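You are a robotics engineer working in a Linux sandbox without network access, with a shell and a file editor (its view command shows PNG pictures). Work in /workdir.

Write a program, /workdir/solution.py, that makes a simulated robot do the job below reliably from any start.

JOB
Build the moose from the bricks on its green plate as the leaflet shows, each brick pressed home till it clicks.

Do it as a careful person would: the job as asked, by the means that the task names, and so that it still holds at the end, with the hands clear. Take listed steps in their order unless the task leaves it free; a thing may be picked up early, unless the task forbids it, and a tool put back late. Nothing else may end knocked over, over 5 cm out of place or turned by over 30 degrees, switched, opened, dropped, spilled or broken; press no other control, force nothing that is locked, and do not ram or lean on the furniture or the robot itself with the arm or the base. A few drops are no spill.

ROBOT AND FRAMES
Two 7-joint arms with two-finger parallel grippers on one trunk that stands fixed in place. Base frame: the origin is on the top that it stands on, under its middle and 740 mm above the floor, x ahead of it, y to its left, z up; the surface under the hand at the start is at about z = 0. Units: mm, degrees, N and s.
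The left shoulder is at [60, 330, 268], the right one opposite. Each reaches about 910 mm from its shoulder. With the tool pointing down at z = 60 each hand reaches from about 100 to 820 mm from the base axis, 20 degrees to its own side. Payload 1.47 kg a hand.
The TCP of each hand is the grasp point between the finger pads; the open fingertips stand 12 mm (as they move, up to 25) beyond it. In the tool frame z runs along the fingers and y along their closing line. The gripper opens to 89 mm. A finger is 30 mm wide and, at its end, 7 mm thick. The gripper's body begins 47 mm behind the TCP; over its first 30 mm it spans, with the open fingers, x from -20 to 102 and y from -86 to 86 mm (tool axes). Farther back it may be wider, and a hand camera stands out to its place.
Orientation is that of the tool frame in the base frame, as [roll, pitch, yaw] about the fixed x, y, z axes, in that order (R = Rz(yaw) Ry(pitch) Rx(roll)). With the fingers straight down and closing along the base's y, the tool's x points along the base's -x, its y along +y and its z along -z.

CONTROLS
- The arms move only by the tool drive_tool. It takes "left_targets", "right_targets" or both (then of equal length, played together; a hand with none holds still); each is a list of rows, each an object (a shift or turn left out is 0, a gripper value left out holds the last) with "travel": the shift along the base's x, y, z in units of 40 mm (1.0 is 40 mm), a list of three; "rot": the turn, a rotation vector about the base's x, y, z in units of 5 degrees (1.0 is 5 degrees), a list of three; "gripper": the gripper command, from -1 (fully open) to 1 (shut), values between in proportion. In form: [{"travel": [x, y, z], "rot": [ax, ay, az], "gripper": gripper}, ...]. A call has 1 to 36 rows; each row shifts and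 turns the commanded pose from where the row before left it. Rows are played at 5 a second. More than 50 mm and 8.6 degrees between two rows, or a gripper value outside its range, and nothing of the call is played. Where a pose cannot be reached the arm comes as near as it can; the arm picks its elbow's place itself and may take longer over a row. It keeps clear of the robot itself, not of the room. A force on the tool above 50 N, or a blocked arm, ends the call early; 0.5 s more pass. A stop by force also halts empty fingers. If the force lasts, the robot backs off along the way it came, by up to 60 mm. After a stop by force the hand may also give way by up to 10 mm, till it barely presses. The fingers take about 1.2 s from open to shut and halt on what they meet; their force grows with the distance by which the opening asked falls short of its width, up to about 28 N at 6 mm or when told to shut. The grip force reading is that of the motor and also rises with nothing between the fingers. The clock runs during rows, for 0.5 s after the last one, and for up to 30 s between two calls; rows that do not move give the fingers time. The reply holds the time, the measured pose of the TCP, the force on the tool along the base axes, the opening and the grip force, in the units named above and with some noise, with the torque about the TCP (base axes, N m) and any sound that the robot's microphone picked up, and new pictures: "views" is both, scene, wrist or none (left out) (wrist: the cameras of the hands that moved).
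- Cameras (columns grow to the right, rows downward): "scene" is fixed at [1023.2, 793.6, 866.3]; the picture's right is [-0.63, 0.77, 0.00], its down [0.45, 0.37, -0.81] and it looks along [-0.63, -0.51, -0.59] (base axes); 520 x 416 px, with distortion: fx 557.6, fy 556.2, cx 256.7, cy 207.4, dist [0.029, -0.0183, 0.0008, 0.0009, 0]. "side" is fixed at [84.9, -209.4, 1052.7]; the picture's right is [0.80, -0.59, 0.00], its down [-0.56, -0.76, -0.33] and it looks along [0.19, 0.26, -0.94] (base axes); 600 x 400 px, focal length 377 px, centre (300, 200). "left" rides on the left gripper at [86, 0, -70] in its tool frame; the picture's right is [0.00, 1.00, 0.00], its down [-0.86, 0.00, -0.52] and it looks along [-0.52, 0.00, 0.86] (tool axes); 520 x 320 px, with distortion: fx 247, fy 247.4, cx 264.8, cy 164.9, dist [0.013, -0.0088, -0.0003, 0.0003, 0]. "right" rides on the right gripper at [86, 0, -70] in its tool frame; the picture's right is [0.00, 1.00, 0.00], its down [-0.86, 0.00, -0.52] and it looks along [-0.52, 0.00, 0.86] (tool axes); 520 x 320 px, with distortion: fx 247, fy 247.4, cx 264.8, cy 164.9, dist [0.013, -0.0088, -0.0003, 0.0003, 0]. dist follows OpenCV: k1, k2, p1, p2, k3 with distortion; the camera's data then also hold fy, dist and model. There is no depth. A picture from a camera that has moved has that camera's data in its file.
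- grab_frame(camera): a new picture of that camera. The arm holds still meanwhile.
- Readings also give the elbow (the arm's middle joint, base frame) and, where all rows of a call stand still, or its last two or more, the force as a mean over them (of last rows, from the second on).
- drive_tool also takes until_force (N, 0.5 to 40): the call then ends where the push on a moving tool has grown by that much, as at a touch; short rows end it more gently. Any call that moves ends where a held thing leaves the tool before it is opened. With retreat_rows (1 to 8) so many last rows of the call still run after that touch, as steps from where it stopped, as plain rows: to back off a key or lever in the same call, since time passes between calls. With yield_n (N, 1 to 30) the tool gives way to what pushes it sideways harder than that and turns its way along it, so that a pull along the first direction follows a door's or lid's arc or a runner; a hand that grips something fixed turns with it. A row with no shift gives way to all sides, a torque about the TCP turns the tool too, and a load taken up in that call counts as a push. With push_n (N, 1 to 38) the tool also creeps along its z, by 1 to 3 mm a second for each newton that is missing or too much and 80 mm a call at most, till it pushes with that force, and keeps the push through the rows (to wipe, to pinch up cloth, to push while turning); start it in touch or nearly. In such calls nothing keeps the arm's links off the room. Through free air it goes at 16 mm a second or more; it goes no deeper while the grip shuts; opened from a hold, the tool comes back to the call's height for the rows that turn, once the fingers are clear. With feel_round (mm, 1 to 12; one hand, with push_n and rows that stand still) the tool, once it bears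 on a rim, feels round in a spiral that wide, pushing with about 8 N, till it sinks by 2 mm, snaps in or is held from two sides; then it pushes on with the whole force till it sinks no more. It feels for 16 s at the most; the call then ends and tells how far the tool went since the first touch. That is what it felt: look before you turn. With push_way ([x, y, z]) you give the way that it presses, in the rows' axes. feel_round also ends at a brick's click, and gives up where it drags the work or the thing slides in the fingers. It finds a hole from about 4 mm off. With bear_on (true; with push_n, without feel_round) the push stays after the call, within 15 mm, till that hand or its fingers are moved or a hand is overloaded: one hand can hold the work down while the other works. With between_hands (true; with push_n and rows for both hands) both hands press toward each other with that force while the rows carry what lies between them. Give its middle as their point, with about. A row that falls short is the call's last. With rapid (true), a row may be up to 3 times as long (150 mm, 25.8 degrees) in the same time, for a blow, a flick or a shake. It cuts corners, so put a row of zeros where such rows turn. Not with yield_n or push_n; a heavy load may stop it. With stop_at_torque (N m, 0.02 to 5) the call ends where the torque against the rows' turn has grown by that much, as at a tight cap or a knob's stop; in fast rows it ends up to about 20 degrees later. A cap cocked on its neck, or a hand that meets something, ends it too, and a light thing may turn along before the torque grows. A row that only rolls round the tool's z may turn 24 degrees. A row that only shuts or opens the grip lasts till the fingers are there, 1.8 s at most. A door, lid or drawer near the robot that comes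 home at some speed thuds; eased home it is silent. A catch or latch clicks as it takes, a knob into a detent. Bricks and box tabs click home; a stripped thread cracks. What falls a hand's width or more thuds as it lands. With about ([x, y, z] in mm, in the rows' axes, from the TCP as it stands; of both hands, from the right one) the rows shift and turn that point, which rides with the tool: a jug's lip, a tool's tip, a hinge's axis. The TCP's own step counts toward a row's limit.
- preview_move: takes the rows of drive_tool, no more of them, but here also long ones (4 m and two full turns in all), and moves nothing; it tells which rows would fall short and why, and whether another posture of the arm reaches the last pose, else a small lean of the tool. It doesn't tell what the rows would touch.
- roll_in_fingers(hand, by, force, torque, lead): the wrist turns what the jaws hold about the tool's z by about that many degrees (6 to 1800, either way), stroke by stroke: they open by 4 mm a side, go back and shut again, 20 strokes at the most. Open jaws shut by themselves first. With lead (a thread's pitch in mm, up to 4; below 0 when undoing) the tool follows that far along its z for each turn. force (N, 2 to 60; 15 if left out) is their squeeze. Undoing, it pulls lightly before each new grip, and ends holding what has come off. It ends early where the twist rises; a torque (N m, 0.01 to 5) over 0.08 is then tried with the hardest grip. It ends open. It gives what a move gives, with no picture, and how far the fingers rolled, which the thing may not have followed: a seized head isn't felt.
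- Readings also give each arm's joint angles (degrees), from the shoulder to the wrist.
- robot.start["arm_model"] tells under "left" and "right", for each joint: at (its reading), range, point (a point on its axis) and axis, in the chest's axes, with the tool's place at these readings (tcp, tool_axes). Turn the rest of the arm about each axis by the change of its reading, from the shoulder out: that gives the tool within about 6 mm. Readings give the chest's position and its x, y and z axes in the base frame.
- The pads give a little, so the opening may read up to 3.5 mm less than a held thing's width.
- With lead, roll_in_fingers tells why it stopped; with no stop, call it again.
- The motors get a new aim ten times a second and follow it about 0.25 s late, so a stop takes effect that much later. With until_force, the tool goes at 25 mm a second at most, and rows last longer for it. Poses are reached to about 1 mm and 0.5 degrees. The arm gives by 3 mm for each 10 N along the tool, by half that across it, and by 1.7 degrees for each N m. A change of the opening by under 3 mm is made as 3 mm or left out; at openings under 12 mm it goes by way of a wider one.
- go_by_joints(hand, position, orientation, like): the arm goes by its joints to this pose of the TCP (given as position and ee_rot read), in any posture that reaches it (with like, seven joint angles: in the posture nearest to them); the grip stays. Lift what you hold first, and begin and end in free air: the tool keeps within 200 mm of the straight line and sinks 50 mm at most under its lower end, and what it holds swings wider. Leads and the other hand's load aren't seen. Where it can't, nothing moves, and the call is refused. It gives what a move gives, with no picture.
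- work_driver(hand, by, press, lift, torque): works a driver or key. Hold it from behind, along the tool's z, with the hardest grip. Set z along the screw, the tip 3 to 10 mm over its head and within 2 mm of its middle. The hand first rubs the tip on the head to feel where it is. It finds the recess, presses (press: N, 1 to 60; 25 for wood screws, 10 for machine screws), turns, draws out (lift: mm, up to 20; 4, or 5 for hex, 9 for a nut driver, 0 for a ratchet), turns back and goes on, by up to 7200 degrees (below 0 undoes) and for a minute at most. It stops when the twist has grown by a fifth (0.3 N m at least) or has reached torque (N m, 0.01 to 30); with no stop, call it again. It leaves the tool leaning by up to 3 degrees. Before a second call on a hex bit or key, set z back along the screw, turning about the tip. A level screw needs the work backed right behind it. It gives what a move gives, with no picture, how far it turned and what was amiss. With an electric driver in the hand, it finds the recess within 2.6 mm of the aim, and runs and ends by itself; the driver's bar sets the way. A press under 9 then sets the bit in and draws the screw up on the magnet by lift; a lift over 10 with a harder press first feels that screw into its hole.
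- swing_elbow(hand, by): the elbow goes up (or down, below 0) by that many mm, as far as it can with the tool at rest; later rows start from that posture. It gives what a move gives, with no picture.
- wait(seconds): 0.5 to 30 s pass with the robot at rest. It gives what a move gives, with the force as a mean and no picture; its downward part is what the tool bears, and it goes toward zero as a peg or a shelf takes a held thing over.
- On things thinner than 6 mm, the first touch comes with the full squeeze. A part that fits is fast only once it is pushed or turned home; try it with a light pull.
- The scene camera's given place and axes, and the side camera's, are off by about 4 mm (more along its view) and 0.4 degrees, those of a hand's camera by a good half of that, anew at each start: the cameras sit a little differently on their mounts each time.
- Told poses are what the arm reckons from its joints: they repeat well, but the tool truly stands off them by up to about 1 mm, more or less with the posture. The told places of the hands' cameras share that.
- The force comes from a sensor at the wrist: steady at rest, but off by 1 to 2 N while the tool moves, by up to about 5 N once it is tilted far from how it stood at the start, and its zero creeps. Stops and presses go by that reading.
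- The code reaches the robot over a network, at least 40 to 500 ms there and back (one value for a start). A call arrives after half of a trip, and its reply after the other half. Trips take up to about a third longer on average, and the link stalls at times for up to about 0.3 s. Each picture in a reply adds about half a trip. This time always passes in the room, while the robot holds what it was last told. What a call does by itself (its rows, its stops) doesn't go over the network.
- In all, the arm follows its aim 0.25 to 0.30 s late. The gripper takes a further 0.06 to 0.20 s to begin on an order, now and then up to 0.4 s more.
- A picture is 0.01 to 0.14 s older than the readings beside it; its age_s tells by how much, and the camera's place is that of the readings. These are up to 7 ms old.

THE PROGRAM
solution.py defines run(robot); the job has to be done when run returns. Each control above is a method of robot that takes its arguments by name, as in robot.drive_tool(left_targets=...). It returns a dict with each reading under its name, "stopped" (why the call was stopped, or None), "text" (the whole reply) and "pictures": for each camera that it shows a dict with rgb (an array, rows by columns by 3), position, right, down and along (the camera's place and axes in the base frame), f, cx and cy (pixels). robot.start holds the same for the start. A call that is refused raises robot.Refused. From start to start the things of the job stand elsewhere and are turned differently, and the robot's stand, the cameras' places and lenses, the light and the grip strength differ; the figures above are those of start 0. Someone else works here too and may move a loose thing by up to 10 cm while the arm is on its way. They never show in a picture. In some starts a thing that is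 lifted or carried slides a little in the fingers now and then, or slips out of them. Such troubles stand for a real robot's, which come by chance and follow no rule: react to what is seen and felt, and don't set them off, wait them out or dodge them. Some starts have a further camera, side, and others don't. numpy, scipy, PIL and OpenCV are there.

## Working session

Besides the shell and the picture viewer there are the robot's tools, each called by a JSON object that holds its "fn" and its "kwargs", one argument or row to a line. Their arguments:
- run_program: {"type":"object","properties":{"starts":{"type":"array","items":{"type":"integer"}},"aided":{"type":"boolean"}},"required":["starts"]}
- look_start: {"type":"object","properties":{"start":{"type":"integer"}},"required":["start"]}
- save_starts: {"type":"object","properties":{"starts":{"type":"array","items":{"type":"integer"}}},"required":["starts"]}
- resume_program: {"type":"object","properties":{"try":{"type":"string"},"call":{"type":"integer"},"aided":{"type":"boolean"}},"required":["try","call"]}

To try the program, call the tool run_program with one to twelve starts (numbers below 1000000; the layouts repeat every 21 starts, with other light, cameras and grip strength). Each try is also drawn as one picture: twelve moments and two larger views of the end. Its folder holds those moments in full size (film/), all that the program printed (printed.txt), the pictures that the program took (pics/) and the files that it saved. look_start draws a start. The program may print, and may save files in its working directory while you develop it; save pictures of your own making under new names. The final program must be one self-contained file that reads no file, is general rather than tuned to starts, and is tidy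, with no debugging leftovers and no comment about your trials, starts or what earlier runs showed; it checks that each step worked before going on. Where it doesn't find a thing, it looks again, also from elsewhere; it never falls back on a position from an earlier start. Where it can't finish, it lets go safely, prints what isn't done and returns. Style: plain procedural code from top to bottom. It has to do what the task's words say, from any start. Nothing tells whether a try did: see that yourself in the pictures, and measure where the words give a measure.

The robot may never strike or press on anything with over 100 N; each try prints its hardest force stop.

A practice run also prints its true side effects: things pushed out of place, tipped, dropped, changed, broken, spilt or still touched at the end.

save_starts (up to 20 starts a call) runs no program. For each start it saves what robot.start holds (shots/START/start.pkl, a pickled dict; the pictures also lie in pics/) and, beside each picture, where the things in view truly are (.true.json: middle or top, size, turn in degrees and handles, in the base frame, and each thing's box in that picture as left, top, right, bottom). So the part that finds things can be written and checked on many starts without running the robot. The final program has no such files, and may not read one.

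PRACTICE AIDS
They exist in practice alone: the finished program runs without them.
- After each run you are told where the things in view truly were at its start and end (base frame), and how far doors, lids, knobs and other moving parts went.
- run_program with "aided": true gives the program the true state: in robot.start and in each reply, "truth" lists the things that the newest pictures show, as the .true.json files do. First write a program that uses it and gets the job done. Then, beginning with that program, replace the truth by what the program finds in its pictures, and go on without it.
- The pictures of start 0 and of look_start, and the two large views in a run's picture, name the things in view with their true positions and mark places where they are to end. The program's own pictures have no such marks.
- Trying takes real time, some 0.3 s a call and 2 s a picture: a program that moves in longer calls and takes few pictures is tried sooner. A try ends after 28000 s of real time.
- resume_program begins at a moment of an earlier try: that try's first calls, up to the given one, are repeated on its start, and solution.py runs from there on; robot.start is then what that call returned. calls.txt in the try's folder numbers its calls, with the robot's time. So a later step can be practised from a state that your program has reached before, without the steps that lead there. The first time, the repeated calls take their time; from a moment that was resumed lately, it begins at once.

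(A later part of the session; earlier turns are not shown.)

{"fn": "run_program", "kwargs": {
  "starts": [0,1,2,3,5,6,7,13],
  "aided": true
}}

```text
start 0: the program ran to its end; ended at 1363 s after 684 calls; force stops 0; side effects: moose is still touched; picture: runs/016_start0/film.png
truly, at the start (base frame, mm): green base plate middle [164.0, -139.0, 12.0], turned 114.0 degrees; grey two-by-two brick middle [115.0, 194.0, 12.0], turned -123.0 degrees; grey two-by-two brick middle [182.0, -285.0, 16.0], turned 92.0 degrees; white two-by-two brick middle [454.0, -123.0, 21.0], turned -107.0 degrees; brown two-by-two brick middle [392.0, 45.0, 21.0], turned -43.0 degrees; brown two-by-two brick middle [284.0, -112.0, 21.0], turned 165.0 degrees; white two-by-two brick middle [386.0, 280.0, 21.0], turned -167.0 degrees; brown two-by-six brick middle [277.0, 375.0, 21.0], turned 78.0 degrees; yellow two-by-two brick middle [292.0, 483.0, 18.0], turned 90.0 degrees; brown two-by-three brick middle [255.0, 147.0, 21.0], turned -25.0 degrees; brown two-by-four brick middle [244.0, 44.0, 21.0], turned 6.0 degrees; brown two-by-two sloped brick middle [378.0, 333.0, 21.0], turned -118.0 degrees; brown two-by-four brick middle [430.0, -225.0, 21.0], turned -75.0 degrees; brown two-by-two brick middle [93.0, 89.0, 12.0], turned -154.0 degrees; black two-by-three sloped brick middle [376.0, -303.0, 21.0], turned -34.0 degrees; beige two-by-six building plate middle [277.0, -341.0, 14.0], turned -25.0 degrees
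truly, at the end (base frame, mm): green base plate middle [374.0, -8.0, 14.0], turned 72.0 degrees; grey two-by-two brick middle [375.0, -59.0, 27.0], turned -108.0 degrees; grey two-by-two brick middle [394.0, 2.0, 27.0], turned 72.0 degrees; white two-by-two brick middle [363.0, 62.0, 27.0], turned -108.0 degrees; brown two-by-two brick middle [394.0, 2.0, 46.0], turned -108.0 degrees; brown two-by-two brick middle [375.0, -59.0, 46.0], turned 162.0 degrees; white two-by-two brick middle [363.0, 62.0, 46.0], turned 72.0 degrees; brown two-by-six brick middle [384.0, -29.0, 66.0], turned -108.0 degrees; yellow two-by-two brick middle [363.0, 62.0, 66.0], turned -108.0 degrees; brown two-by-three brick middle [377.0, -51.0, 85.0], turned -108.0 degrees; brown two-by-four brick middle [399.0, 17.0, 104.0], turned -108.0 degrees; brown two-by-two sloped brick middle [384.0, -28.0, 104.0], turned -108.0 degrees; brown two-by-four brick middle [394.0, 2.0, 85.0], turned -108.0 degrees; brown two-by-two brick middle [394.0, 2.0, 123.0], turned 162.0 degrees; black two-by-three sloped brick middle [406.0, 40.0, 123.0], turned 72.0 degrees; beige two-by-six building plate middle [245.0, 598.0, 220.0], turned -139.0 degrees
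3 18
  load [ 0.2 0.2 -0.1 -0. -0.1 0. ] 0.36
  model [-2.7 0.1 0. 0. 0.1 -0.3] 0.39 [ 0.35 -0.05 -0.06 0.08 -0.04] v69 err [-1.1, -0.6, 1.2] -0.4
   ['heard: pop']
  push 1.6/7 -0.3/9 -1.1/17 -1.8/18 -4.4/20 CLICK from [-0.8 0.2] drift [2.5 0.9] [1.4 0.8]
16 beige slope [331. 165. 9.] left -1.1 t 651.3 2162
  seen [ 0. -0. 0.2 -0.3 -0.1 0.1] 0.43 v70 slope 42 2x2 29 long slope 29
  load [ 0. 0.2 -0. 0. -0.1 -0. ] 0.53
  model [-1. 0.1 -0.3 -0.1 0.2 -0.3] 0.28 [ 0.32 0.01 0.02 -0.06 -0.07] v71 err [-1.0, -0.4, 0.9] 0.4
  push 1.0/4 -0.4/8 -0.4/15 -2.3/16 -4.7/16 -5.8/23 -15.6/8 -20.3/6 -27.5/-2 -30.4/-2 -33.8/-1 -37.1/-1 -40.7/-1 -43.6/-0  from [-0.2 -0.2] drift [3.2 1.6] [-1.1 -0.4]
  push -1.1/0 -4.9/0 -8.3/0 -11.7/0 -15.1/0 -18.3/0 -21.8/0 -25.7/0 -28.9/0 -32.0/0 -35.6/0 -39.5/-0 -42.5/0 -45.7/0  from [-0.3 0.3] drift [3.9 0.7] [-0.5 0.1]
  model [-0.1 -0.2 -0.1 -0.1 0. -0.2] -0.24 [-0.24 -0.23 -0.24 -0.24 -0.24] v99
  found model [216.6 124.7 2.8 1.7 4.1 -41.2] 0.23 v99 err [-0.1, -0.7, 0.7] 0.2
  loose 1 [('round', [198, 195, 9], np.float64(1.0), np.float64(0.33)), ('round', [203, -384, 3], np.float64(0.1), np.float64(0.09))] missing [16]
  model [-0.1 0.2 0.5 0.1 0. -0. ] 0.23 [ 0.23 0.01 0.03 -0.09 -0.1 ] v127 err [-0.1, -0.5, 0.8] 0.2
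  loose 2 [] missing [16]
  model [0. 0.1 0.6 0.1 0.1 0. ] 0.23 [ 0.23 0. 0.03 -0.1 -0.09] v155 err [-0.1, -0.4, 0.9] 0.2
  loose 2 [('round', [203, -384, 3], np.float64(0.1), np.float64(0.09))] missing [16]
  model [ 0. -0.2 0.5 0. 0. -0.1] 0.22 [ 0.22 0. 0.03 -0.1 -0.1 ] v183 err [-0.1, -0.6, 0.8] 0.2
  loose 2 [('round', [203, -384, 4], np.float64(0.1), np.float64(0.09))] missing [16]
  model [ 0.1 0.1 0.5 0. 0. -0. ] 0.22 [ 0.22 0.01 0.03 -0.1 -0.1 ] v211 err [-0.0, -0.5, 0.8] 0.2
  loose 2 [] missing [16]
  model [-0. -0.3 0.5 0. -0. 0. ] 0.21 [ 0.21 -0. 0.03 -0.1 -0.1 ] v239 err [-0.1, -0.8, 0.8] 0.2
  loose 2 [] missing [16]
  model [ 0.1 0.3 0.5 0. -0. 0. ] 0.21 [ 0.21 0.01 0.02 -0.1 -0.1 ] v267 err [0.0, -0.5, 0.8] 0.2
  loose 2 [('round', [203, -384, 3], np.float64(0.1), np.float64(0.09))] missing [16]
  model [-0.2 0.1 0.4 0.1 0. -0.1] 0.22 [ 0.22 -0. 0.02 -0.1 -0.1 ] v295 err [-0.2, -0.4, 0.7] 0.2
  loose 2 [] missing [16]
  model [ 0.1 -0.2 0.4 0. -0. -0. ] 0.21 [ 0.21 -0. 0.02 -0.1 -0.1 ] v323 err [-0.1, -0.6, 0.7] 0.1
  loose 2 [('round', [203, -382, 4], np.float64(0.4), np.float64(0.07))] missing [16]
Not done: ('beige', 'slope', 5.5, 3.5, 121.6, -90)
END built 16 clock 1363.3 real 4403 cpu 254 MB 261

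start 1: the program ran to its end; ended at 135 s after 61 calls; force stops 0; side effects: none; picture: runs/016_start1/film.png
truly, at the start (base frame, mm): green base plate middle [298.0, -123.0, 14.0], turned 91.0 degrees; grey two-by-two brick middle [177.0, -73.0, 21.0], turned 151.0 degrees; grey two-by-two brick middle [90.0, -233.0, 12.0], turned 123.0 degrees; white two-by-two brick middle [374.0, -299.0, 21.0], turned -4.0 degrees; brown two-by-two brick middle [361.0, 37.0, 21.0], turned -26.0 degrees; brown two-by-two brick middle [164.0, -400.0, 21.0], turned -169.0 degrees; white two-by-two brick middle [352.0, 124.0, 21.0], turned -2.0 degrees; brown two-by-six brick middle [221.0, 155.0, 21.0], turned -159.0 degrees; yellow two-by-two brick middle [32.0, 121.0, 12.0], turned -68.0 degrees; brown two-by-three brick middle [136.0, 197.0, 17.0], turned 93.0 degrees; brown two-by-four brick middle [-14.0, -211.0, 12.0], turned -87.0 degrees; brown two-by-two sloped brick middle [361.0, 185.0, 21.0], turned 54.0 degrees; brown two-by-four brick middle [340.0, -372.0, 21.0], turned 150.0 degrees; brown two-by-two brick middle [242.0, 7.0, 21.0], turned -38.0 degrees; black two-by-three sloped brick middle [313.0, -524.0, 21.0], turned -124.0 degrees; beige two-by-six building plate middle [212.0, -508.0, 14.0], turned -58.0 degrees
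truly, at the end (base frame, mm): green base plate middle [298.0, -123.0, 14.0], turned 91.0 degrees; grey two-by-two brick middle [177.0, -73.0, 21.0], turned 151.0 degrees; grey two-by-two brick middle [90.0, -233.0, 12.0], turned 123.0 degrees; white two-by-two brick middle [374.0, -299.0, 21.0], turned -4.0 degrees; brown two-by-two brick middle [361.0, 37.0, 21.0], turned -26.0 degrees; brown two-by-two brick middle [164.0, -400.0, 21.0], turned -169.0 degrees; white two-by-two brick middle [352.0, 124.0, 21.0], turned -2.0 degrees; brown two-by-six brick middle [221.0, 155.0, 21.0], turned -159.0 degrees; yellow two-by-two brick middle [32.0, 121.0, 12.0], turned -68.0 degrees; brown two-by-three brick middle [136.0, 197.0, 17.0], turned 93.0 degrees; brown two-by-four brick middle [-14.0, -211.0, 12.0], turned -87.0 degrees; brown two-by-two sloped brick middle [361.0, 185.0, 21.0], turned 54.0 degrees; brown two-by-four brick middle [340.0, -372.0, 21.0], turned 150.0 degrees; brown two-by-two brick middle [242.0, 7.0, 21.0], turned -38.0 degrees; black two-by-three sloped brick middle [313.0, -524.0, 21.0], turned -124.0 degrees; beige two-by-six building plate middle [212.0, -508.0, 14.0], turned -58.0 degrees
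plate [ 298.3 -123.1 9. ] v35 err [0.3, -0.1, 0.3] 0.5 8 [[-1.0, -1.4, -2.2, -0.0, 0.1, 0.1], [0.6, -0.2, 1.0, -0.2, 0.1, 0.0]]
  loose 0 [('round', [158, -550, 5], np.float64(-0.1), np.float64(0.07)), ('round', [59, 25, 8], np.float64(-0.0), np.float64(0.07))] missing []
0 grey 2x2 [ 90. -234. -0.] None t 98.0 342
   no left [470. -94. 31. 37. -25. -16. 0.] True True (row 12: the arm would meet the robot's body; short by 13.0 mm and 0.0
   no right [201. 52. 31. -19. -16. 25. 0.] True True (row 9: the arm would meet the robot's body; short by 15.0 mm and 0.0 
   no left [538. -81. 30. 114. -8. 13. 0.] True True (row 14: the arm would meet the other arm; short by 12.0 mm and 1.0 de
   no left [518. -76. 31. 109. -16. 25. 0.] True True (row 13: the arm would meet the robot's body; short by 14.0 mm and 0.0
   no left [506. -72. 30. -75. -25. 38. 0.] True True (row 16: the arm would meet the robot's body; short by 12.0 mm and 0.0
   no right [193. 99. 31. 24. -25. -16. 0.] True True (row 11: the arm would meet the robot's body; short by 16.0 mm and 0.0
   no left [ 515. -90. 30. -147. -13. -8. 0.] True True (row 15: the arm would meet the other arm; short by 52.0 mm and 16.0 d
   no left [ 470. -94. 31. -143. -25. -16. 0.] True True (row 16: the arm would meet the robot's body; short by 13.0 mm and 0.0
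   no left [498. -68. 27. -79. -33. 51. 0.] True True (row 16: the arm would meet the robot's body; short by 4.0 mm and 0.0 
   no right [ 193. 99. 31. -156. -25. -16. 0.] True True (row 10: the arm would meet the robot's body; short by 20.0 mm and 0.0
Not done: ('grey', '2x2', 1.5, 1.5, 0, 0)
END built 0 clock 133.7 real 403 cpu 61 MB 259

start 2: the program ran to its end; ended at 1133 s after 673 calls; force stops 0; side effects: moose is still touched; picture: runs/016_start2/film.png
truly, at the start (base frame, mm): green base plate middle [302.0, 25.0, 14.0], turned 93.0 degrees; grey two-by-two brick middle [78.0, 169.0, 12.0], turned 41.0 degrees; grey two-by-two brick middle [256.0, -126.0, 21.0], turned -10.0 degrees; white two-by-two brick middle [459.0, -75.0, 21.0], turned -116.0 degrees; brown two-by-two brick middle [400.0, -130.0, 21.0], turned 115.0 degrees; brown two-by-two brick middle [209.0, -236.0, 21.0], turned -130.0 degrees; white two-by-two brick middle [455.0, 324.0, 21.0], turned 4.0 degrees; brown two-by-six brick middle [328.0, 310.0, 21.0], turned 48.0 degrees; yellow two-by-two brick middle [207.0, 4.0, 21.0], turned -3.0 degrees; brown two-by-three brick middle [313.0, 425.0, 18.0], turned 72.0 degrees; brown two-by-four brick middle [160.0, -73.0, 12.0], turned -107.0 degrees; brown two-by-two sloped brick middle [403.0, 307.0, 21.0], turned 101.0 degrees; brown two-by-four brick middle [378.0, -251.0, 21.0], turned -69.0 degrees; brown two-by-two brick middle [233.0, 359.0, 21.0], turned 61.0 degrees; black two-by-three sloped brick middle [372.0, -423.0, 21.0], turned 169.0 degrees; beige two-by-six building plate middle [237.0, -350.0, 14.0], turned 102.0 degrees
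truly, at the end (base frame, mm): green base plate middle [277.0, 20.0, 14.0], turned 95.0 degrees; grey two-by-two brick middle [291.0, 37.0, 27.0], turned 5.0 degrees; grey two-by-two brick middle [297.0, -26.0, 27.0], turned -85.0 degrees; white two-by-two brick middle [239.0, 81.0, 46.0], turned -85.0 degrees; brown two-by-two brick middle [291.0, 37.0, 46.0], turned -175.0 degrees; brown two-by-two brick middle [297.0, -26.0, 46.0], turned -85.0 degrees; white two-by-two brick middle [239.0, 81.0, 27.0], turned -85.0 degrees; brown two-by-six brick middle [294.0, 5.0, 66.0], turned -85.0 degrees; yellow two-by-two brick middle [239.0, 81.0, 66.0], turned 5.0 degrees; brown two-by-three brick middle [296.0, -19.0, 85.0], turned -85.0 degrees; brown two-by-four brick middle [290.0, 53.0, 104.0], turned -85.0 degrees; brown two-by-two sloped brick middle [294.0, 5.0, 104.0], turned -85.0 degrees; brown two-by-four brick middle [291.0, 37.0, 85.0], turned -85.0 degrees; brown two-by-two brick middle [291.0, 37.0, 123.0], turned 5.0 degrees; black two-by-three sloped brick middle [288.0, 77.0, 123.0], turned 95.0 degrees; beige two-by-six building plate middle [338.0, 56.0, 57.0], turned 180.0 degrees
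 drift [-0.6 -1. ] [1.9 0.4]
  push -1.8/0 -5.0/0 -8.5/0 -12.2/0 -15.1/0 -19.0/0 -22.1/0 -25.5/0 -28.7/-0 -32.1/0 -35.4/0 -39.6/0 -42.4/-0 -45.5/0  from [ 0.1 -0.1] drift [-0.7 -1. ] [-0.2 0.9]
15 beige slope [419. 236. 9.] left -0.1 t 893.9 2736
  seen [ 0.1 0.1 -0.4 -0.2 0.2 1.7] 0.46 v80 slope 45 2x2 33 long slope 32
  load [-0.7 -0.1 -0.1 -0. 1.4 0. ] 0.57
  model [-0. -0.3 -0. -0. -0.1 2.9] -0.14 [-0.18 -0.19 -0.23 -0.15 -0.2 ] v81
15 beige slope [345. 230. 9.] left -2.4 t 926.3 2802
  seen [-0.7 0.1 0. 0. -0.4 -0.2] 0.45 v82 slope 45 long slope 32 2x2 25
  load [ 0.2 0.1 -0.2 0. 1.7 -0. ] 0.57
  model [-0.2 -0.2 -0.1 -0. -0.1 2.8] -0.12 [-0.17 -0.18 -0.21 -0.15 -0.21] v83
15 beige slope [345. 230. 9.] left -2.4 t 953.1 2860
  seen [-0.2 -0.2 0.2 0. 0.1 0.2] 0.49 v84 slope 48 long slope 33 2x2 30
  load [ 0.2 0.2 -0.2 0. 1.9 -0. ] 0.59
  model [ 0.2 -0.4 -0. -0. -0. 3. ] -0.13 [-0.18 -0.18 -0.23 -0.16 -0.21] v85
15 beige slope [345. 230. 9.] left -2.4 t 979.5 2919
  seen [-0.2 0.2 0.1 -0. -0.3 -1.1] 0.46 v86 slope 45 long slope 33 2x2 27
  load [ 0.6 -0.1 -0.2 0. 1.9 -0. ] 0.56
  model [ 0.2 -0. 0.1 -0. -0.1 2.9] -0.13 [-0.18 -0.19 -0.23 -0.14 -0.2 ] v87
15 beige slope [346. 230. 9.] left -2.4 t 1006.2 2975
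  seen [-0.2 0.1 0. 0. -0.4 -0.2] 0.48 v88 slope 47 long slope 34 2x2 29
  load [ 0.8 0.2 -0.3 -0. 2.2 0. ] 0.56
  model [-0.5 0.5 -0. -0. -0. 2.2] -0.11 [-0.16 -0.17 -0.22 -0.17 -0.22] v89
15 beige slope [345. 230. 9.] left -2.3 t 1032.5 3032
  seen [ 0.1 -0.1 0.1 0.1 0.3 0.1] 0.47 v90 slope 46 long slope 34 2x2 32
  load [-0.2 -0.4 -0.2 -0. 1.5 0. ] 0.58
  model [-0.4 0.2 -0. 0. -0.1 2.7] -0.13 [-0.18 -0.18 -0.23 -0.15 -0.22] v91
15 beige slope [345. 230. 9.] left -2.4 t 1058.8 3085
  seen [-0.7 0.1 0. -0. -0.5 -0.5] 0.49 v92 slope 48 long slope 34 2x2 32
  load [-0. -0.4 -0.2 -0. 1.4 0. ] 0.55
  model [-0. 0.9 -0.1 -0. -0. 2. ] -0.11 [-0.17 -0.17 -0.21 -0.16 -0.21] v93
15 beige slope [345. 230. 9.] left -2.4 t 1085.1 3134
  seen [-0.6 -0. 0.2 0. 0.1 -0.4] 0.49 v94 slope 48 long slope 33 2x2 31
  load [ 1.7 0.1 -0.2 -0. 1.9 0. ] 0.58
  model [ 0.3 -0. -0. -0. -0.1 3.2] -0.13 [-0.17 -0.17 -0.22 -0.15 -0.21] v95
15 beige slope [346. 230. 9.] left -2.4 t 1111.6 3190
  seen [ 0.4 -0. 0.1 0. 0.1 -1. ] 0.46 v96 slope 45 long slope 32 2x2 26
  load [ 0.2 0. -0.1 -0. 1.8 0. ] 0.55
  model [ 0.3 0.5 0. 0. -0. 2.5] -0.12 [-0.17 -0.17 -0.21 -0.16 -0.2 ] v97
Not done: ('beige', 'slope', 5.5, -0.5, 121.6, 90)
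END built 15 clock 1133.0 real 3235 cpu 75 MB 259

start 3: the program ran to its end; ended at 863 s after 642 calls; force stops 0; side effects: moose is still touched; picture: runs/016_start3/film.png
truly, at the start (base frame, mm): green base plate middle [348.0, 127.0, 14.0], turned 91.0 degrees; grey two-by-two brick middle [187.0, 520.0, 17.0], turned -178.0 degrees; grey two-by-two brick middle [115.0, 142.0, 12.0], turned -136.0 degrees; white two-by-two brick middle [359.0, -34.0, 21.0], turned -77.0 degrees; brown two-by-two brick middle [452.0, 27.0, 21.0], turned -52.0 degrees; brown two-by-two brick middle [256.0, 129.0, 21.0], turned 170.0 degrees; white two-by-two brick middle [440.0, 523.0, 21.0], turned 93.0 degrees; brown two-by-six brick middle [291.0, 426.0, 21.0], turned 59.0 degrees; yellow two-by-two brick middle [214.0, 407.0, 21.0], turned 91.0 degrees; brown two-by-three brick middle [344.0, 333.0, 21.0], turned -11.0 degrees; brown two-by-four brick middle [153.0, 16.0, 12.0], turned -31.0 degrees; brown two-by-two sloped brick middle [384.0, 557.0, 21.0], turned 64.0 degrees; brown two-by-four brick middle [395.0, -106.0, 21.0], turned 29.0 degrees; brown two-by-two brick middle [187.0, 202.0, 17.0], turned -122.0 degrees; black two-by-three sloped brick middle [451.0, -187.0, 21.0], turned 100.0 degrees; beige two-by-six building plate middle [335.0, -262.0, 14.0], turned -179.0 degrees
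truly, at the end (base frame, mm): green base plate middle [341.0, 129.0, 14.0], turned 94.0 degrees; grey two-by-two brick middle [355.0, 146.0, 27.0], turned 94.0 degrees; grey two-by-two brick middle [360.0, 82.0, 27.0], turned -176.0 degrees; white two-by-two brick middle [305.0, 190.0, 27.0], turned -86.0 degrees; brown two-by-two brick middle [360.0, 82.0, 46.0], turned -86.0 degrees; brown two-by-two brick middle [355.0, 146.0, 123.0], turned -176.0 degrees; white two-by-two brick middle [305.0, 190.0, 46.0], turned 4.0 degrees; brown two-by-six brick middle [357.0, 114.0, 66.0], turned -86.0 degrees; yellow two-by-two brick middle [305.0, 190.0, 66.0], turned 94.0 degrees; brown two-by-three brick middle [359.0, 90.0, 85.0], turned -86.0 degrees; brown two-by-four brick middle [354.0, 162.0, 104.0], turned -86.0 degrees; brown two-by-two sloped brick middle [357.0, 114.0, 104.0], turned -86.0 degrees; brown two-by-four brick middle [355.0, 146.0, 85.0], turned 94.0 degrees; brown two-by-two brick middle [355.0, 146.0, 46.0], turned 4.0 degrees; black two-by-three sloped brick middle [353.0, 186.0, 123.0], turned 94.0 degrees; beige two-by-six building plate middle [477.0, 154.0, 26.0], turned 4.0 degrees
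, 0.3, 0.5] 0.1
16 beige slope [345. 335. 9.] left -2.2 t 677.4 2183
  seen [-0.9 0.2 0.1 -0. 0.2 0.1] 0.51 v80 slope 53 2x2 35 long slope 30
  load [ 0.5 -0.2 -0.4 0. 0.4 -0. ] 0.38
  model [-3.5 1.2 0.8 0.1 0.3 1.6] 0.12 [ 0.15 -0.08 -0.11 -0.09 -0.11] v81 err [0.1, 0.4, 1.1] 0.8
16 beige slope [345. 335. 9.] left -2.2 t 698.5 2245
  seen [ 0.2 -0. 0.1 0. 0. -0.3] 0.52 v82 slope 55 2x2 35 long slope 32
  load [ 0.2 0. -0.4 0. 0.2 0. ] 0.40
  model [-3.3 1.1 0.7 0.1 0.3 1.4] 0.07 [ 0.12 -0.07 -0.12 -0.1 -0.11] v83 err [0.3, 0.3, 1.0] 0.6
16 beige slope [345. 335. 9.] left -2.3 t 719.6 2312
  seen [-0.6 0. -0.1 -0.2 0.4 0.4] 0.49 v84 slope 51 2x2 34 long slope 27
  load [ 0.5 0.1 -1.1 -0. 0.6 0. ] 0.37
  model [-2.9 1.1 0.4 -0. 0.1 0.7] 0.04 [ 0.1 -0.1 -0.13 -0.12 -0.11] v85 err [0.6, 0.3, 0.7] -0.1
16 beige slope [345. 335. 9.] left -2.2 t 740.6 2374
  seen [ 0.2 0.1 0.1 0. 0.1 -0.2] 0.53 v86 slope 55 2x2 36 long slope 32
  load [ 0.7 -0.3 -0.5 -0. 0.1 0. ] 0.40
  model [-2.7 1.2 0.4 0. 0.1 0.9] 0.02 [ 0.06 -0.13 -0.16 -0.12 -0.1 ] v87 err [0.8, 0.4, 0.7] 0.1
16 beige slope [346. 335. 9.] left -2.3 t 761.8 2432
  seen [ 0.2 0.5 -0.1 -0.1 0.2 0.1] 0.46 v88 slope 48 2x2 31 long slope 23
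  load [-0.3 0.1 -0.8 -0. 0.1 0. ] 0.39
  model [-2.9 1. 0.2 0. -0. 0.7] 0.05 [ 0.1 -0.09 -0.17 -0.15 -0.11] v89 err [0.6, 0.2, 0.5] -0.1
16 beige slope [346. 335. 9.] left -2.2 t 782.9 2493
  seen [-0.7 -0.1 0.1 0. -0.2 -0.3] 0.51 v90 slope 53 2x2 35 long slope 31
  load [ 0.1 0.2 -0.5 0. -0.1 -0. ] 0.41
  model [-3.5 0.8 0.6 0. 0.3 1.2] 0.11 [ 0.16 -0.06 -0.1 -0.11 -0.11] v91 err [0.0, 0.1, 0.9] 0.4
16 beige slope [345. 335. 9.] left -2.3 t 804.1 2543
  seen [-0. 0.1 -0.1 -0.2 0.3 0. ] 0.47 v92 slope 49 2x2 32 long slope 23
  load [ 0.2 0. -0.4 -0. 0.2 0. ] 0.35
  model [-3.5 1. 0.8 0.1 0.2 1.3] 0.09 [ 0.13 -0.08 -0.12 -0.1 -0.12] v93 err [0.1, 0.2, 1.1] 0.6
16 beige slope [345. 335. 9.] left -2.2 t 825.5 2590
  seen [-0.2 0.3 -0. 0. -0.2 0.2] 0.51 v94 slope 54 2x2 37 long slope 35
  load [ 0.2 0.1 -0.5 -0. 0.3 0. ] 0.35
  model [-2.8 1.1 0.7 0. 0.1 0.9] 0.02 [ 0.07 -0.11 -0.13 -0.1 -0.12] v95 err [0.8, 0.3, 1.0] 0.1
16 beige slope [345. 335. 9.] left -2.2 t 846.4 2635
  seen [0.1 0.1 0. 0. 0.1 0. ] 0.52 v96 slope 54 2x2 37 long slope 33
  load [ 0.5 0. -0.5 -0. 0.1 0. ] 0.36
  model [-2.9 1.1 0.7 0.1 0.2 1.2] 0.03 [ 0.08 -0.11 -0.13 -0.11 -0.11] v97 err [0.7, 0.4, 1.0] 0.4
Not done: ('beige', 'slope', 5.5, 3.5, 121.6, -90)
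END built 16 clock 862.7 real 2672 cpu 77 MB 261

start 5: the program ran to its end; ended at 883 s after 654 calls; force stops 0; side effects: moose is still touched; picture: runs/016_start5/film.png
truly, at the start (base frame, mm): green base plate middle [310.0, -84.0, 14.0], turned -178.0 degrees; grey two-by-two brick middle [104.0, 48.0, 12.0], turned -39.0 degrees; grey two-by-two brick middle [186.0, -357.0, 17.0], turned -101.0 degrees; white two-by-two brick middle [357.0, -191.0, 21.0], turned 147.0 degrees; brown two-by-two brick middle [446.0, -113.0, 21.0], turned 166.0 degrees; brown two-by-two brick middle [251.0, 1.0, 21.0], turned -161.0 degrees; white two-by-two brick middle [374.0, 182.0, 21.0], turned -18.0 degrees; brown two-by-six brick middle [15.0, 220.0, 12.0], turned 135.0 degrees; yellow two-by-two brick middle [145.0, -10.0, 12.0], turned 165.0 degrees; brown two-by-three brick middle [324.0, 53.0, 21.0], turned 53.0 degrees; brown two-by-four brick middle [118.0, -182.0, 12.0], turned 137.0 degrees; brown two-by-two sloped brick middle [395.0, 347.0, 21.0], turned -73.0 degrees; brown two-by-four brick middle [429.0, -341.0, 21.0], turned 43.0 degrees; brown two-by-two brick middle [277.0, 137.0, 21.0], turned -91.0 degrees; black two-by-three sloped brick middle [373.0, -435.0, 21.0], turned -159.0 degrees; beige two-by-six building plate middle [288.0, -415.0, 14.0], turned 91.0 degrees
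truly, at the end (base frame, mm): green base plate middle [309.0, -59.0, 14.0], turned -176.0 degrees; grey two-by-two brick middle [262.0, -78.0, 27.0], turned -86.0 degrees; grey two-by-two brick middle [326.0, -73.0, 27.0], turned -86.0 degrees; white two-by-two brick middle [371.0, -23.0, 46.0], turned -176.0 degrees; brown two-by-two brick middle [326.0, -73.0, 46.0], turned -176.0 degrees; brown two-by-two brick middle [326.0, -73.0, 123.0], turned -176.0 degrees; white two-by-two brick middle [371.0, -23.0, 27.0], turned -86.0 degrees; brown two-by-six brick middle [294.0, -75.0, 66.0], turned 4.0 degrees; yellow two-by-two brick middle [371.0, -23.0, 66.0], turned -176.0 degrees; brown two-by-three brick middle [270.0, -77.0, 85.0], turned 4.0 degrees; brown two-by-four brick middle [342.0, -72.0, 104.0], turned -176.0 degrees; brown two-by-two sloped brick middle [294.0, -75.0, 104.0], turned -176.0 degrees; brown two-by-four brick middle [326.0, -73.0, 85.0], turned 4.0 degrees; brown two-by-two brick middle [262.0, -78.0, 46.0], turned -86.0 degrees; black two-by-three sloped brick middle [366.0, -71.0, 123.0], turned 4.0 degrees; beige two-by-six building plate middle [314.0, -118.0, 57.0], turned 98.0 degrees
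3] -0.21 [-0.19 -0.19 -0.23 -0.19 -0.26] v79
15 beige slope [ 345. -250. 9.] right 0.3 t 702.8 1977
  seen [-0.9 0.3 0. -0.1 -0.1 0.2] 0.37 v80 slope 36 long slope 29 2x2 16
  load [ 0.1 0.1 0. 0. 0.5 -0. ] 0.54
  model [-0.6 -0.9 -0.2 -0. -0. -1.1] -0.15 [-0.14 -0.16 -0.19 -0.09 -0.19] v81
15 beige slope [ 345. -250. 9.] right -0.4 t 727.5 2041
  seen [-0. -0.1 0. -0. 0.4 0. ] 0.56 v82 slope 55 long slope 37 2x2 30
  load [0.1 0.3 0.1 0. 0.9 0. ] 0.54
  model [-0.6 -1.3 -0.3 -0. -0. -0.4] -0.14 [-0.13 -0.16 -0.16 -0.12 -0.2 ] v83
15 beige slope [ 345. -250. 9.] right -0.4 t 749.0 2108
  seen [-0.3 -0.2 0. 0. -0.2 -0. ] 0.54 v84 slope 53 long slope 35 2x2 29
  load [ 0.3 0.3 -0. 0. 1. 0. ] 0.54
  model [-0.6 -0.6 -0.2 -0. -0. -1.3] -0.12 [-0.11 -0.16 -0.18 -0.1 -0.19] v85
15 beige slope [ 346. -250. 9.] right -0.4 t 770.9 2179
  seen [-0.4 0.1 0.1 -0. 0.1 -0.3] 0.54 v86 slope 53 long slope 35 2x2 28
  load [ 1.4 0.3 0.5 0. -0.4 0. ] 0.53
  model [-0.4 -1.4 -0.2 0. -0. -0.7] -0.12 [-0.12 -0.15 -0.17 -0.08 -0.17] v87
15 beige slope [ 345. -250. 9.] right -0.4 t 792.2 2238
  seen [-0.2 -0.3 -0.1 0. 0.6 -0.2] 0.52 v88 slope 51 long slope 33 2x2 26
  load [ 0.2 0.4 -0. 0. 0.7 0. ] 0.54
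  model [-0.4 -1.2 -0.3 -0. -0. -0.7] -0.13 [-0.12 -0.16 -0.18 -0.12 -0.18] v89
   ['heard: thud', 'stopped in row 10 (right hand): the held thing left the tool; the commanded pose is now the measured one']
  stopped right stopped in row 10 (right hand): the held thing left the tool; the commanded pose is now th [ -0.3 27.9 80. -0.4 0.2 -22. ]
  LOST [ 348. -222. 151.]
  loose 2 [('slope', [344, -206, 10], np.float64(1.0), np.float64(0.45)), ('flat', [216, -311, 6], np.float64(0.9), np.float64(0.08))] missing [16]
15 beige slope [ 344. -206. 10.] None t 822.1 2324
  move right [342. 15. 40. -52. 9. 12. -0.] [ 351. -250. 39.]
  seen [-0.5 0.2 -1. 0. -0. 0.2] 0.48 v93 slope 45 long slope 35 2x2 31
15 beige slope [ 345. -250. 9.] right -0.4 t 843.8 2377
  seen [-0. -0.1 0.1 -0. 0. -0.1] 0.55 v94 slope 54 long slope 38 2x2 31
  load [ 0.2 0.4 -0. 0. 0.4 -0. ] 0.54
  model [-1. -1.3 -0.2 -0.1 -0.1 -0.3] -0.10 [-0.07 -0.13 -0.13 -0.12 -0.19] v95
15 beige slope [ 345. -250. 9.] right -0.4 t 865.0 2435
  seen [ 0.1 -0.3 0. 0. 0.1 0.1] 0.55 v96 slope 54 long slope 37 2x2 32
  load [-0.2 0.1 0.1 0. 0.6 -0. ] 0.55
  model [-0.8 -2. -0.3 0.1 -0.1 0.3] -0.09 [-0.06 -0.13 -0.12 -0.09 -0.18] v97
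Not done: ('beige', 'slope', 5.5, -0.5, 121.6, 90)
END built 15 clock 882.5 real 2484 cpu 71 MB 259

start 6: the program ran to its end; ended at 748 s after 462 calls; force stops 0; side effects: none; picture: runs/016_start6/film.png
truly, at the start (base frame, mm): green base plate middle [347.0, -143.0, 14.0], turned 91.0 degrees; grey two-by-two brick middle [327.0, -13.0, 21.0], turned -159.0 degrees; grey two-by-two brick middle [233.0, -443.0, 21.0], turned 125.0 degrees; white two-by-two brick middle [446.0, -262.0, 21.0], turned 73.0 degrees; brown two-by-two brick middle [416.0, 7.0, 21.0], turned 113.0 degrees; brown two-by-two brick middle [154.0, -308.0, 12.0], turned 109.0 degrees; white two-by-two brick middle [386.0, 147.0, 21.0], turned 154.0 degrees; brown two-by-six brick middle [164.0, 147.0, 17.0], turned 172.0 degrees; yellow two-by-two brick middle [183.0, 14.0, 16.0], turned -164.0 degrees; brown two-by-three brick middle [248.0, -32.0, 21.0], turned -10.0 degrees; brown two-by-four brick middle [127.0, -151.0, 12.0], turned -22.0 degrees; brown two-by-two sloped brick middle [446.0, 220.0, 21.0], turned -8.0 degrees; brown two-by-four brick middle [435.0, -456.0, 21.0], turned -89.0 degrees; brown two-by-two brick middle [296.0, 102.0, 21.0], turned -62.0 degrees; black two-by-three sloped brick middle [368.0, -427.0, 21.0], turned 170.0 degrees; beige two-by-six building plate middle [256.0, -535.0, 14.0], turned 40.0 degrees
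truly, at the end (base frame, mm): green base plate middle [343.0, -147.0, 14.0], turned 91.0 degrees; grey two-by-two brick middle [359.0, -130.0, 27.0], turned -179.0 degrees; grey two-by-two brick middle [360.0, -194.0, 27.0], turned -179.0 degrees; white two-by-two brick middle [310.0, -83.0, 27.0], turned 91.0 degrees; brown two-by-two brick middle [359.0, -130.0, 46.0], turned 91.0 degrees; brown two-by-two brick middle [359.0, -131.0, 123.0], turned 91.0 degrees; white two-by-two brick middle [310.0, -83.0, 46.0], turned 91.0 degrees; brown two-by-six brick middle [360.0, -162.0, 66.0], turned 91.0 degrees; yellow two-by-two brick middle [310.0, -83.0, 66.0], turned -179.0 degrees; brown two-by-three brick middle [360.0, -186.0, 85.0], turned 91.0 degrees; brown two-by-four brick middle [359.0, -114.0, 104.0], turned -89.0 degrees; brown two-by-two sloped brick middle [360.0, -162.0, 104.0], turned -89.0 degrees; brown two-by-four brick middle [359.0, -130.0, 85.0], turned 91.0 degrees; brown two-by-two brick middle [360.0, -194.0, 46.0], turned -89.0 degrees; black two-by-three sloped brick middle [368.0, -427.0, 21.0], turned 170.0 degrees; beige two-by-six building plate middle [256.0, -535.0, 14.0], turned 40.0 degrees
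lack long slope [ 367. -427. 10.] right -0.4 t 514.5 1563
  seen [-1.8 0.4 -0.8 -0. -0.1 -0.3] -0.03 v64 err [-2.6, -0.1, -0.2] 0.2 long slope -3
  loose 5 [('long slope', [367, -427, 10], np.float64(1.0), np.float64(0.35))] missing []
13 black long slope [ 367. -427. 10.] right -0.4 t 535.6 1605
  seen [-1.4 0. -0.4 0. 0. 0.1] -0.02 v68 err [-2.0, -0.4, -0.2] 0.2 long slope -2
  loose 5 [('long slope', [367, -428, 9], np.float64(1.0), np.float64(0.38))] missing []
13 black long slope [ 367. -428. 9.] right -0.4 t 558.8 1650
  seen [-2.1 0.3 -0.3 0. -0. 0.3] -0.03 v72 err [-2.6, -0.3, -0.2] 0.4 round 2 long slope -4
  loose 5 [('long slope', [368, -427, 9], np.float64(1.0), np.float64(0.41))] missing []
13 black long slope [ 368. -427. 9.] right -0.4 t 581.6 1692
  seen [-1.6 0.3 -0.3 0. -0. 0.1] -0.02 v76 err [-2.1, -0.2, -0.2] 0.4 long slope -2
  loose 5 [('long slope', [368, -427, 10], np.float64(1.0), np.float64(0.39))] missing []
13 black long slope [ 368. -427. 10.] right -0.4 t 604.6 1735
  seen [-2. 0.1 -0.5 0. -0. 0. ] -0.03 v80 err [-2.5, -0.1, -0.3] 0.2 round 3 long slope -3
  loose 5 [('long slope', [368, -427, 10], np.float64(1.0), np.float64(0.4))] missing []
13 black long slope [ 368. -427. 10.] right -0.4 t 627.6 1776
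  seen [-1.4 0.4 -0.5 0. 0. 0.4] -0.01 v84 err [-1.9, -0.1, -0.2] 0.6 round 4 long slope -1
  loose 5 [('long slope', [367, -427, 9], np.float64(1.0), np.float64(0.41))] missing []
13 black long slope [ 367. -427. 9.] right -0.4 t 650.4 1823
  seen [-2.3 0.4 -0.5 0. -0. -0.2] -0.06 v88 err [-2.8, -0.0, -0.3] 0.1 round 4 long slope -6
  loose 5 [('long slope', [367, -427, 10], np.float64(1.0), np.float64(0.41))] missing []
13 black long slope [ 367. -427. 10.] right -0.4 t 673.0 1867
  seen [-1.6 0.2 -0.6 0. -0. 0.3] -0.05 v92 err [-2.2, -0.2, -0.2] 0.4 long slope -5
  loose 5 [('long slope', [368, -427, 9], np.float64(1.0), np.float64(0.41))] missing []
13 black long slope [ 368. -427. 9.] right -0.4 t 695.9 1909
  seen [-1.9 0.2 -0.3 0. 0. 0.3] -0.07 v96 err [-2.3, -0.1, -0.2] 0.5 round 2 long slope -8
  loose 5 [('long slope', [367, -427, 9], np.float64(1.0), np.float64(0.4))] missing []
13 black long slope [ 367. -427. 9.] right -0.4 t 718.6 1955
  seen [-1.8 0.3 -0.4 0. -0. 0. ] -0.04 v100 err [-2.4, -0.1, -0.3] 0.2 round 3 long slope -5
  loose 5 [('long slope', [368, -428, 9], np.float64(1.0), np.float64(0.4))] missing []
Not done: ('black', 'long slope', 8, 1.5, 96.0, 0)
END built 13 clock 748.1 real 2005 cpu 76 MB 260

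start 7: the program ran to its end; ended at 1037 s after 693 calls; force stops 0; side effects: moose is still touched; picture: runs/016_start7/film.png
truly, at the start (base frame, mm): green base plate middle [348.0, 27.0, 14.0], turned 91.0 degrees; grey two-by-two brick middle [253.0, -69.0, 21.0], turned 126.0 degrees; grey two-by-two brick middle [244.0, 5.0, 21.0], turned -22.0 degrees; white two-by-two brick middle [435.0, -153.0, 21.0], turned 49.0 degrees; brown two-by-two brick middle [400.0, 149.0, 21.0], turned -160.0 degrees; brown two-by-two brick middle [50.0, -113.0, 12.0], turned 3.0 degrees; white two-by-two brick middle [427.0, 457.0, 21.0], turned -146.0 degrees; brown two-by-six brick middle [180.0, 396.0, 18.0], turned -55.0 degrees; yellow two-by-two brick middle [76.0, 106.0, 12.0], turned 126.0 degrees; brown two-by-three brick middle [293.0, 390.0, 21.0], turned 178.0 degrees; brown two-by-four brick middle [148.0, -251.0, 12.0], turned -15.0 degrees; brown two-by-two sloped brick middle [441.0, 301.0, 21.0], turned -122.0 degrees; brown two-by-four brick middle [358.0, -201.0, 21.0], turned 93.0 degrees; brown two-by-two brick middle [150.0, 150.0, 12.0], turned -140.0 degrees; black two-by-three sloped brick middle [382.0, -305.0, 21.0], turned -119.0 degrees; beige two-by-six building plate middle [150.0, -75.0, 5.0], turned -108.0 degrees
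truly, at the end (base frame, mm): green base plate middle [319.0, 30.0, 14.0], turned 94.0 degrees; grey two-by-two brick middle [334.0, 47.0, 27.0], turned -176.0 degrees; grey two-by-two brick middle [339.0, -17.0, 27.0], turned -86.0 degrees; white two-by-two brick middle [282.0, 91.0, 46.0], turned 94.0 degrees; brown two-by-two brick middle [339.0, -17.0, 46.0], turned -176.0 degrees; brown two-by-two brick middle [334.0, 47.0, 46.0], turned 94.0 degrees; white two-by-two brick middle [282.0, 91.0, 27.0], turned -176.0 degrees; brown two-by-six brick middle [336.0, 15.0, 66.0], turned -86.0 degrees; yellow two-by-two brick middle [282.0, 91.0, 66.0], turned -176.0 degrees; brown two-by-three brick middle [338.0, -9.0, 85.0], turned 94.0 degrees; brown two-by-four brick middle [333.0, 63.0, 104.0], turned 94.0 degrees; brown two-by-two sloped brick middle [336.0, 15.0, 104.0], turned -86.0 degrees; brown two-by-four brick middle [334.0, 47.0, 85.0], turned 94.0 degrees; brown two-by-two brick middle [334.0, 47.0, 123.0], turned -176.0 degrees; black two-by-three sloped brick middle [331.0, 87.0, 123.0], turned 94.0 degrees; beige two-by-six building plate middle [441.0, 4.0, 36.0], turned 140.0 degrees
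   ['heard: thud']
  push -2.0/0 -4.8/0 -8.8/0 -12.0/0 -15.2/1 -18.8/0 -21.8/0 -25.3/0 -28.8/0 -32.1/0 -35.8/0 -39.4/0 -43.0/0 -45.9/0  from [-1.1 -0.4] drift [-0.6 0.5] [ 0.2 -0.4]
17 beige round [226. 172. 9.] left -1.5 t 827.7 2397
  seen [-0.2 -0.1 -0.3 -0. -0. -0.1] 0.55 v81 round 29 long slope 12 slope 7
  load [-0.1 -0. -0.1 -0. 0.3 0. ] 0.45
  model [-0.7 -0.4 0.1 0. -0. -0.8] -0.11 [-0.09 -0.17 -0.13 -0.06 -0.12] v82
17 beige round [345. 215. 9.] left -2.6 t 852.6 2466
  seen [-0. 0.2 0. -0. -0. 0.2] 0.58 v83 round 31 long slope 9 slope 8
  load [-0.6 -0.7 -0. -0. -0.2 -0. ] 0.40
  model [ 0.7 -0.2 -0.3 0.1 0.1 1.1] -0.16 [-0.14 -0.22 -0.18 -0.1 -0.23] v84
17 beige round [346. 215. 9.] left -2.6 t 875.5 2523
  seen [-0.2 0.2 -0.1 0.2 0.3 0.1] 0.58 v85 round 31 slope 7
  load [-0.6 -0.2 -0.2 -0. -0.2 -0. ] 0.40
  model [ 1.4 0.1 -0.3 0.1 0. 0.5] -0.15 [-0.14 -0.21 -0.18 -0.12 -0.22] v86
17 beige round [346. 215. 9.] left -2.6 t 899.0 2574
  seen [-0. 0.2 -0.1 -0.2 -0.3 0.3] 0.59 v87 round 32 2x2 13 long slope 9
  load [-0.5 -0.3 -0.1 -0. -0.7 -0. ] 0.41
  model [-0.2 -0.5 -0.6 0.1 -0. 0.7] -0.16 [-0.14 -0.22 -0.19 -0.09 -0.19] v88
17 beige round [345. 214. 9.] left -2.6 t 923.9 2629
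  seen [-0.3 0.3 -0.1 0.4 0.8 -0.4] 0.60 v89 round 32 2x2 11 slope 7
  load [-0.1 -0.3 -0.2 -0. -0.5 -0. ] 0.38
  model [-0.5 -0.2 -0.7 0.1 -0. 0.8] -0.15 [-0.13 -0.21 -0.19 -0.07 -0.18] v90
17 beige round [345. 215. 9.] left -2.6 t 948.7 2683
  seen [ 0.1 -0.5 -0. 0.1 0.2 -0.1] 0.62 v91 round 33 long slope 8
  load [-0.1 -0.4 -0.1 -0. -0.4 -0. ] 0.37
  model [ 1.7 -0. -0.3 0.1 -0. 0.5] -0.15 [-0.14 -0.22 -0.18 -0.14 -0.24] v92
17 beige round [345. 215. 9.] left -2.6 t 972.8 2734
  seen [-0.4 -0. 0. -0. -0. -0. ] 0.59 v93 round 31 2x2 10 long slope 8
  load [-0. -0.2 -0.2 -0. -0.4 -0. ] 0.35
  model [-0.1 -0.6 -0.6 0.1 -0. 1.1] -0.14 [-0.13 -0.21 -0.19 -0.08 -0.18] v94
17 beige round [345. 215. 9.] left -2.6 t 995.5 2784
  seen [-0.1 -0. -0. 0. 0. 0.4] 0.57 v95 round 31 long slope 7 2x2 7
  load [-0.3 -0.3 -0.2 -0. -0.6 -0. ] 0.41
  model [-0.4 -0.4 -0.7 0.1 -0. 1.3] -0.15 [-0.12 -0.21 -0.18 -0.07 -0.17] v96
17 beige round [345. 215. 9.] left -2.6 t 1018.2 2831
  seen [-0. 0. -0. 0.2 0.3 -0.1] 0.64 v97 round 34 slope 10 2x2 9
  shut 15.6 19.9 [ 0.1 -0.5 -0.5]
  load [-0.6 -0.5 -0.2 -0. 0. -0. ] 0.36
  model [-0.2 0. -0.5 0.1 -0. 1.1] -0.15 [-0.13 -0.22 -0.19 -0.07 -0.19] v98
Not done: ('beige', 'round', 6, -1, 140.8, 0)
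END built 17 clock 1036.9 real 2869 cpu 84 MB 260

start 13: the program ran to its end; ended at 514 s after 309 calls; force stops 0; side effects: none; picture: runs/016_start13/film.png
truly, at the start (base frame, mm): green base plate middle [348.0, -73.0, 14.0], turned 91.0 degrees; grey two-by-two brick middle [106.0, 53.0, 12.0], turned -55.0 degrees; grey two-by-two brick middle [254.0, -345.0, 21.0], turned -18.0 degrees; white two-by-two brick middle [375.0, -225.0, 21.0], turned 6.0 degrees; brown two-by-two brick middle [406.0, 56.0, 21.0], turned 108.0 degrees; brown two-by-two brick middle [280.0, -417.0, 21.0], turned 159.0 degrees; white two-by-two brick middle [448.0, 175.0, 21.0], turned 98.0 degrees; brown two-by-six brick middle [26.0, 209.0, 12.0], turned 6.0 degrees; yellow two-by-two brick middle [217.0, -136.0, 21.0], turned 90.0 degrees; brown two-by-three brick middle [349.0, 317.0, 21.0], turned -52.0 degrees; brown two-by-four brick middle [76.0, -152.0, 12.0], turned 24.0 degrees; brown two-by-two sloped brick middle [417.0, 324.0, 21.0], turned 57.0 degrees; brown two-by-four brick middle [456.0, -334.0, 21.0], turned 177.0 degrees; brown two-by-two brick middle [157.0, 144.0, 12.0], turned 163.0 degrees; black two-by-three sloped brick middle [423.0, -412.0, 21.0], turned 103.0 degrees; beige two-by-six building plate middle [193.0, -73.0, 13.0], turned 156.0 degrees
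truly, at the end (base frame, mm): green base plate middle [348.0, -72.0, 14.0], turned 93.0 degrees; grey two-by-two brick middle [367.0, -119.0, 27.0], turned -87.0 degrees; grey two-by-two brick middle [363.0, -55.0, 27.0], turned 4.0 degrees; white two-by-two brick middle [312.0, -10.0, 46.0], turned 3.0 degrees; brown two-by-two brick middle [367.0, -119.0, 46.0], turned 93.0 degrees; brown two-by-two brick middle [363.0, -55.0, 46.0], turned -177.0 degrees; white two-by-two brick middle [312.0, -10.0, 27.0], turned 93.0 degrees; brown two-by-six brick middle [365.0, -87.0, 66.0], turned -87.0 degrees; yellow two-by-two brick middle [312.0, -10.0, 66.0], turned 94.0 degrees; brown two-by-three brick middle [367.0, -111.0, 85.0], turned -87.0 degrees; brown two-by-four brick middle [363.0, -55.0, 85.0], turned 94.0 degrees; brown two-by-two sloped brick middle [417.0, 324.0, 21.0], turned 57.0 degrees; brown two-by-four brick middle [456.0, -334.0, 21.0], turned 177.0 degrees; brown two-by-two brick middle [157.0, 144.0, 12.0], turned 163.0 degrees; black two-by-three sloped brick middle [423.0, -412.0, 21.0], turned 103.0 degrees; beige two-by-six building plate middle [193.0, -73.0, 13.0], turned 156.0 degrees
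er arm; short by 25.0 mm and 5.0 de
   no left [ 238. -144. 31. -30. 5. -45. 0.] False False 
   no right [567. 77. 31. 108. -4. 44. 0.] True True (row 16: the arm would meet the robot's body; short by 67.0 mm and 0.0
   no right [ 566. 114. 28. -108. 6. -60. 0.] False False 
  move left [ 199. -138. 32. 144. 3. -30. 0.] [300. 197. 40.]
  seen [-1.2 1.6 -1.3 -0.1 0.3 0.1] 0.40 v49 err [-1.4, 0.7, -0.5] -0.2 2x6 108 flat 81 2x4 63
  unwind left [62.4, -59.9, -84.4, 171.6, -51.6, 39.6, -55.5]
6 brown 2x6 [300. 185. 9.] left -1.2 t 364.7 1084
  seen [-0.2 -0.9 -0.5 -0.1 0. 0.4] 0.45 v50 err [-0.4, -0.0, -0.7] 0.4 2x6 123 2x4 86 2x3 71
  load [-0.7 -0.1 -0.2 0. -0.4 -0.2] 0.40
  model [-1.5 -0.3 -0.2 -0. -0. 0.4] 0.42 [0.45 0.21 0.09 0.04 0.09] v51 err [-1.3, 0.3, 0.1] 0.5
  push 2.9/10 2.7/15 1.4/16 0.2/20 -0.5/24 CLICK from [-0.3 0.3] drift [ 0.4 -0.2] [-0.4 0.9]
7 yellow 2x2 [ 217. -136. 9.] left -1.4 t 397.3 1191
  seen [-1.2 0.4 0.5 0.4 1. 0.5] 0.40 v52 err [-0.9, 0.3, -0.2] 0.6 2x2 50 2x3 46 slope 44
  load [-0.4 0.1 -0.1 0. 0.5 -0.1] 0.44
  model [ 0.5 -0.9 0. -0.1 0. 0.3] 0.43 [ 0.45 0.21 0.26 -0.03 -0. ] v53 err [-0.8, 0.3, 0.3] -0.2
  push 2.4/10 0.6/14 CLICK from [ 0.4 -0. ] drift [-0.2 0. ] [-2.2 2.5]
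8 brown 2x3 [349. 316. 8.] left -1.3 t 422.4 1269
  seen [ 0.1 0.4 1. -0.1 -0.1 1.1] 0.47 v54 err [-0.1, -0.1, -0.4] 0.7 2x3 75 2x4 53 2x2 52
  load [-0.3 0.2 -0.1 0. 0.5 -0. ] 0.40
  model [-0.4 0. -0.2 -0.1 -0.1 0.1] 0.36 [ 0.38 0.1 0.11 -0.03 0.01] v55 err [-1.2, 0.3, 0.1] -0.1
  push 3.2/7 2.8/12 -0.0/14 CLICK from [-0.2 -0.2] drift [0. 0.6] [0. 2.1]
   no left [485. -89. 32. -66. -0. -0. 0.] True True (row 5: the arm would meet the other arm; short by 65.0 mm and 15.0 de
   no left [479. -87. 32. 112. -0. -0. 0.] True True (row 5: the arm would meet the other arm; short by 30.0 mm and 12.0 de
9 brown 2x4 [ 76. -152. 0.] right 2.2 t 458.7 1366
  seen [-0.9 -0.4 -0.6 0. 0.2 0. ] 0.41 v56 err [-1.3, -0.5, -0.7] 0.6 2x4 84 2x3 56 2x6 49
  load [-0.2 -0.1 -0.2 0. -0.5 -0. ] 0.22
  model [ 1.2 -0. -0.5 0. -0.1 0.4] 0.35 [ 0.41 0.08 -0. 0.03 0.05] v57 err [-0.0, -0.7, -0.2] 0.3
  push 3.0/8 2.0/15 -0.3/15 CLICK from [-0.5 -0. ] drift [ 0.2 -0.2] [2.1 3.5]
10 brown slope [417. 324. 9.] left -0.9 t 503.5 1477
  seen [-0.2 -0.8 -0.3 -0.3 0.1 1.7] 0.43 v58 err [-0.3, -0.9, -0.4] 1.1 slope 52 2x2 37 long slope 25
10 brown slope [415. 318. 4.] None t 508.5 1486
Not done: ('brown', 'slope', 3.5, 1.5, 76.8, 180)
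END built 10 clock 514.0 real 1495 cpu 60 MB 261
```

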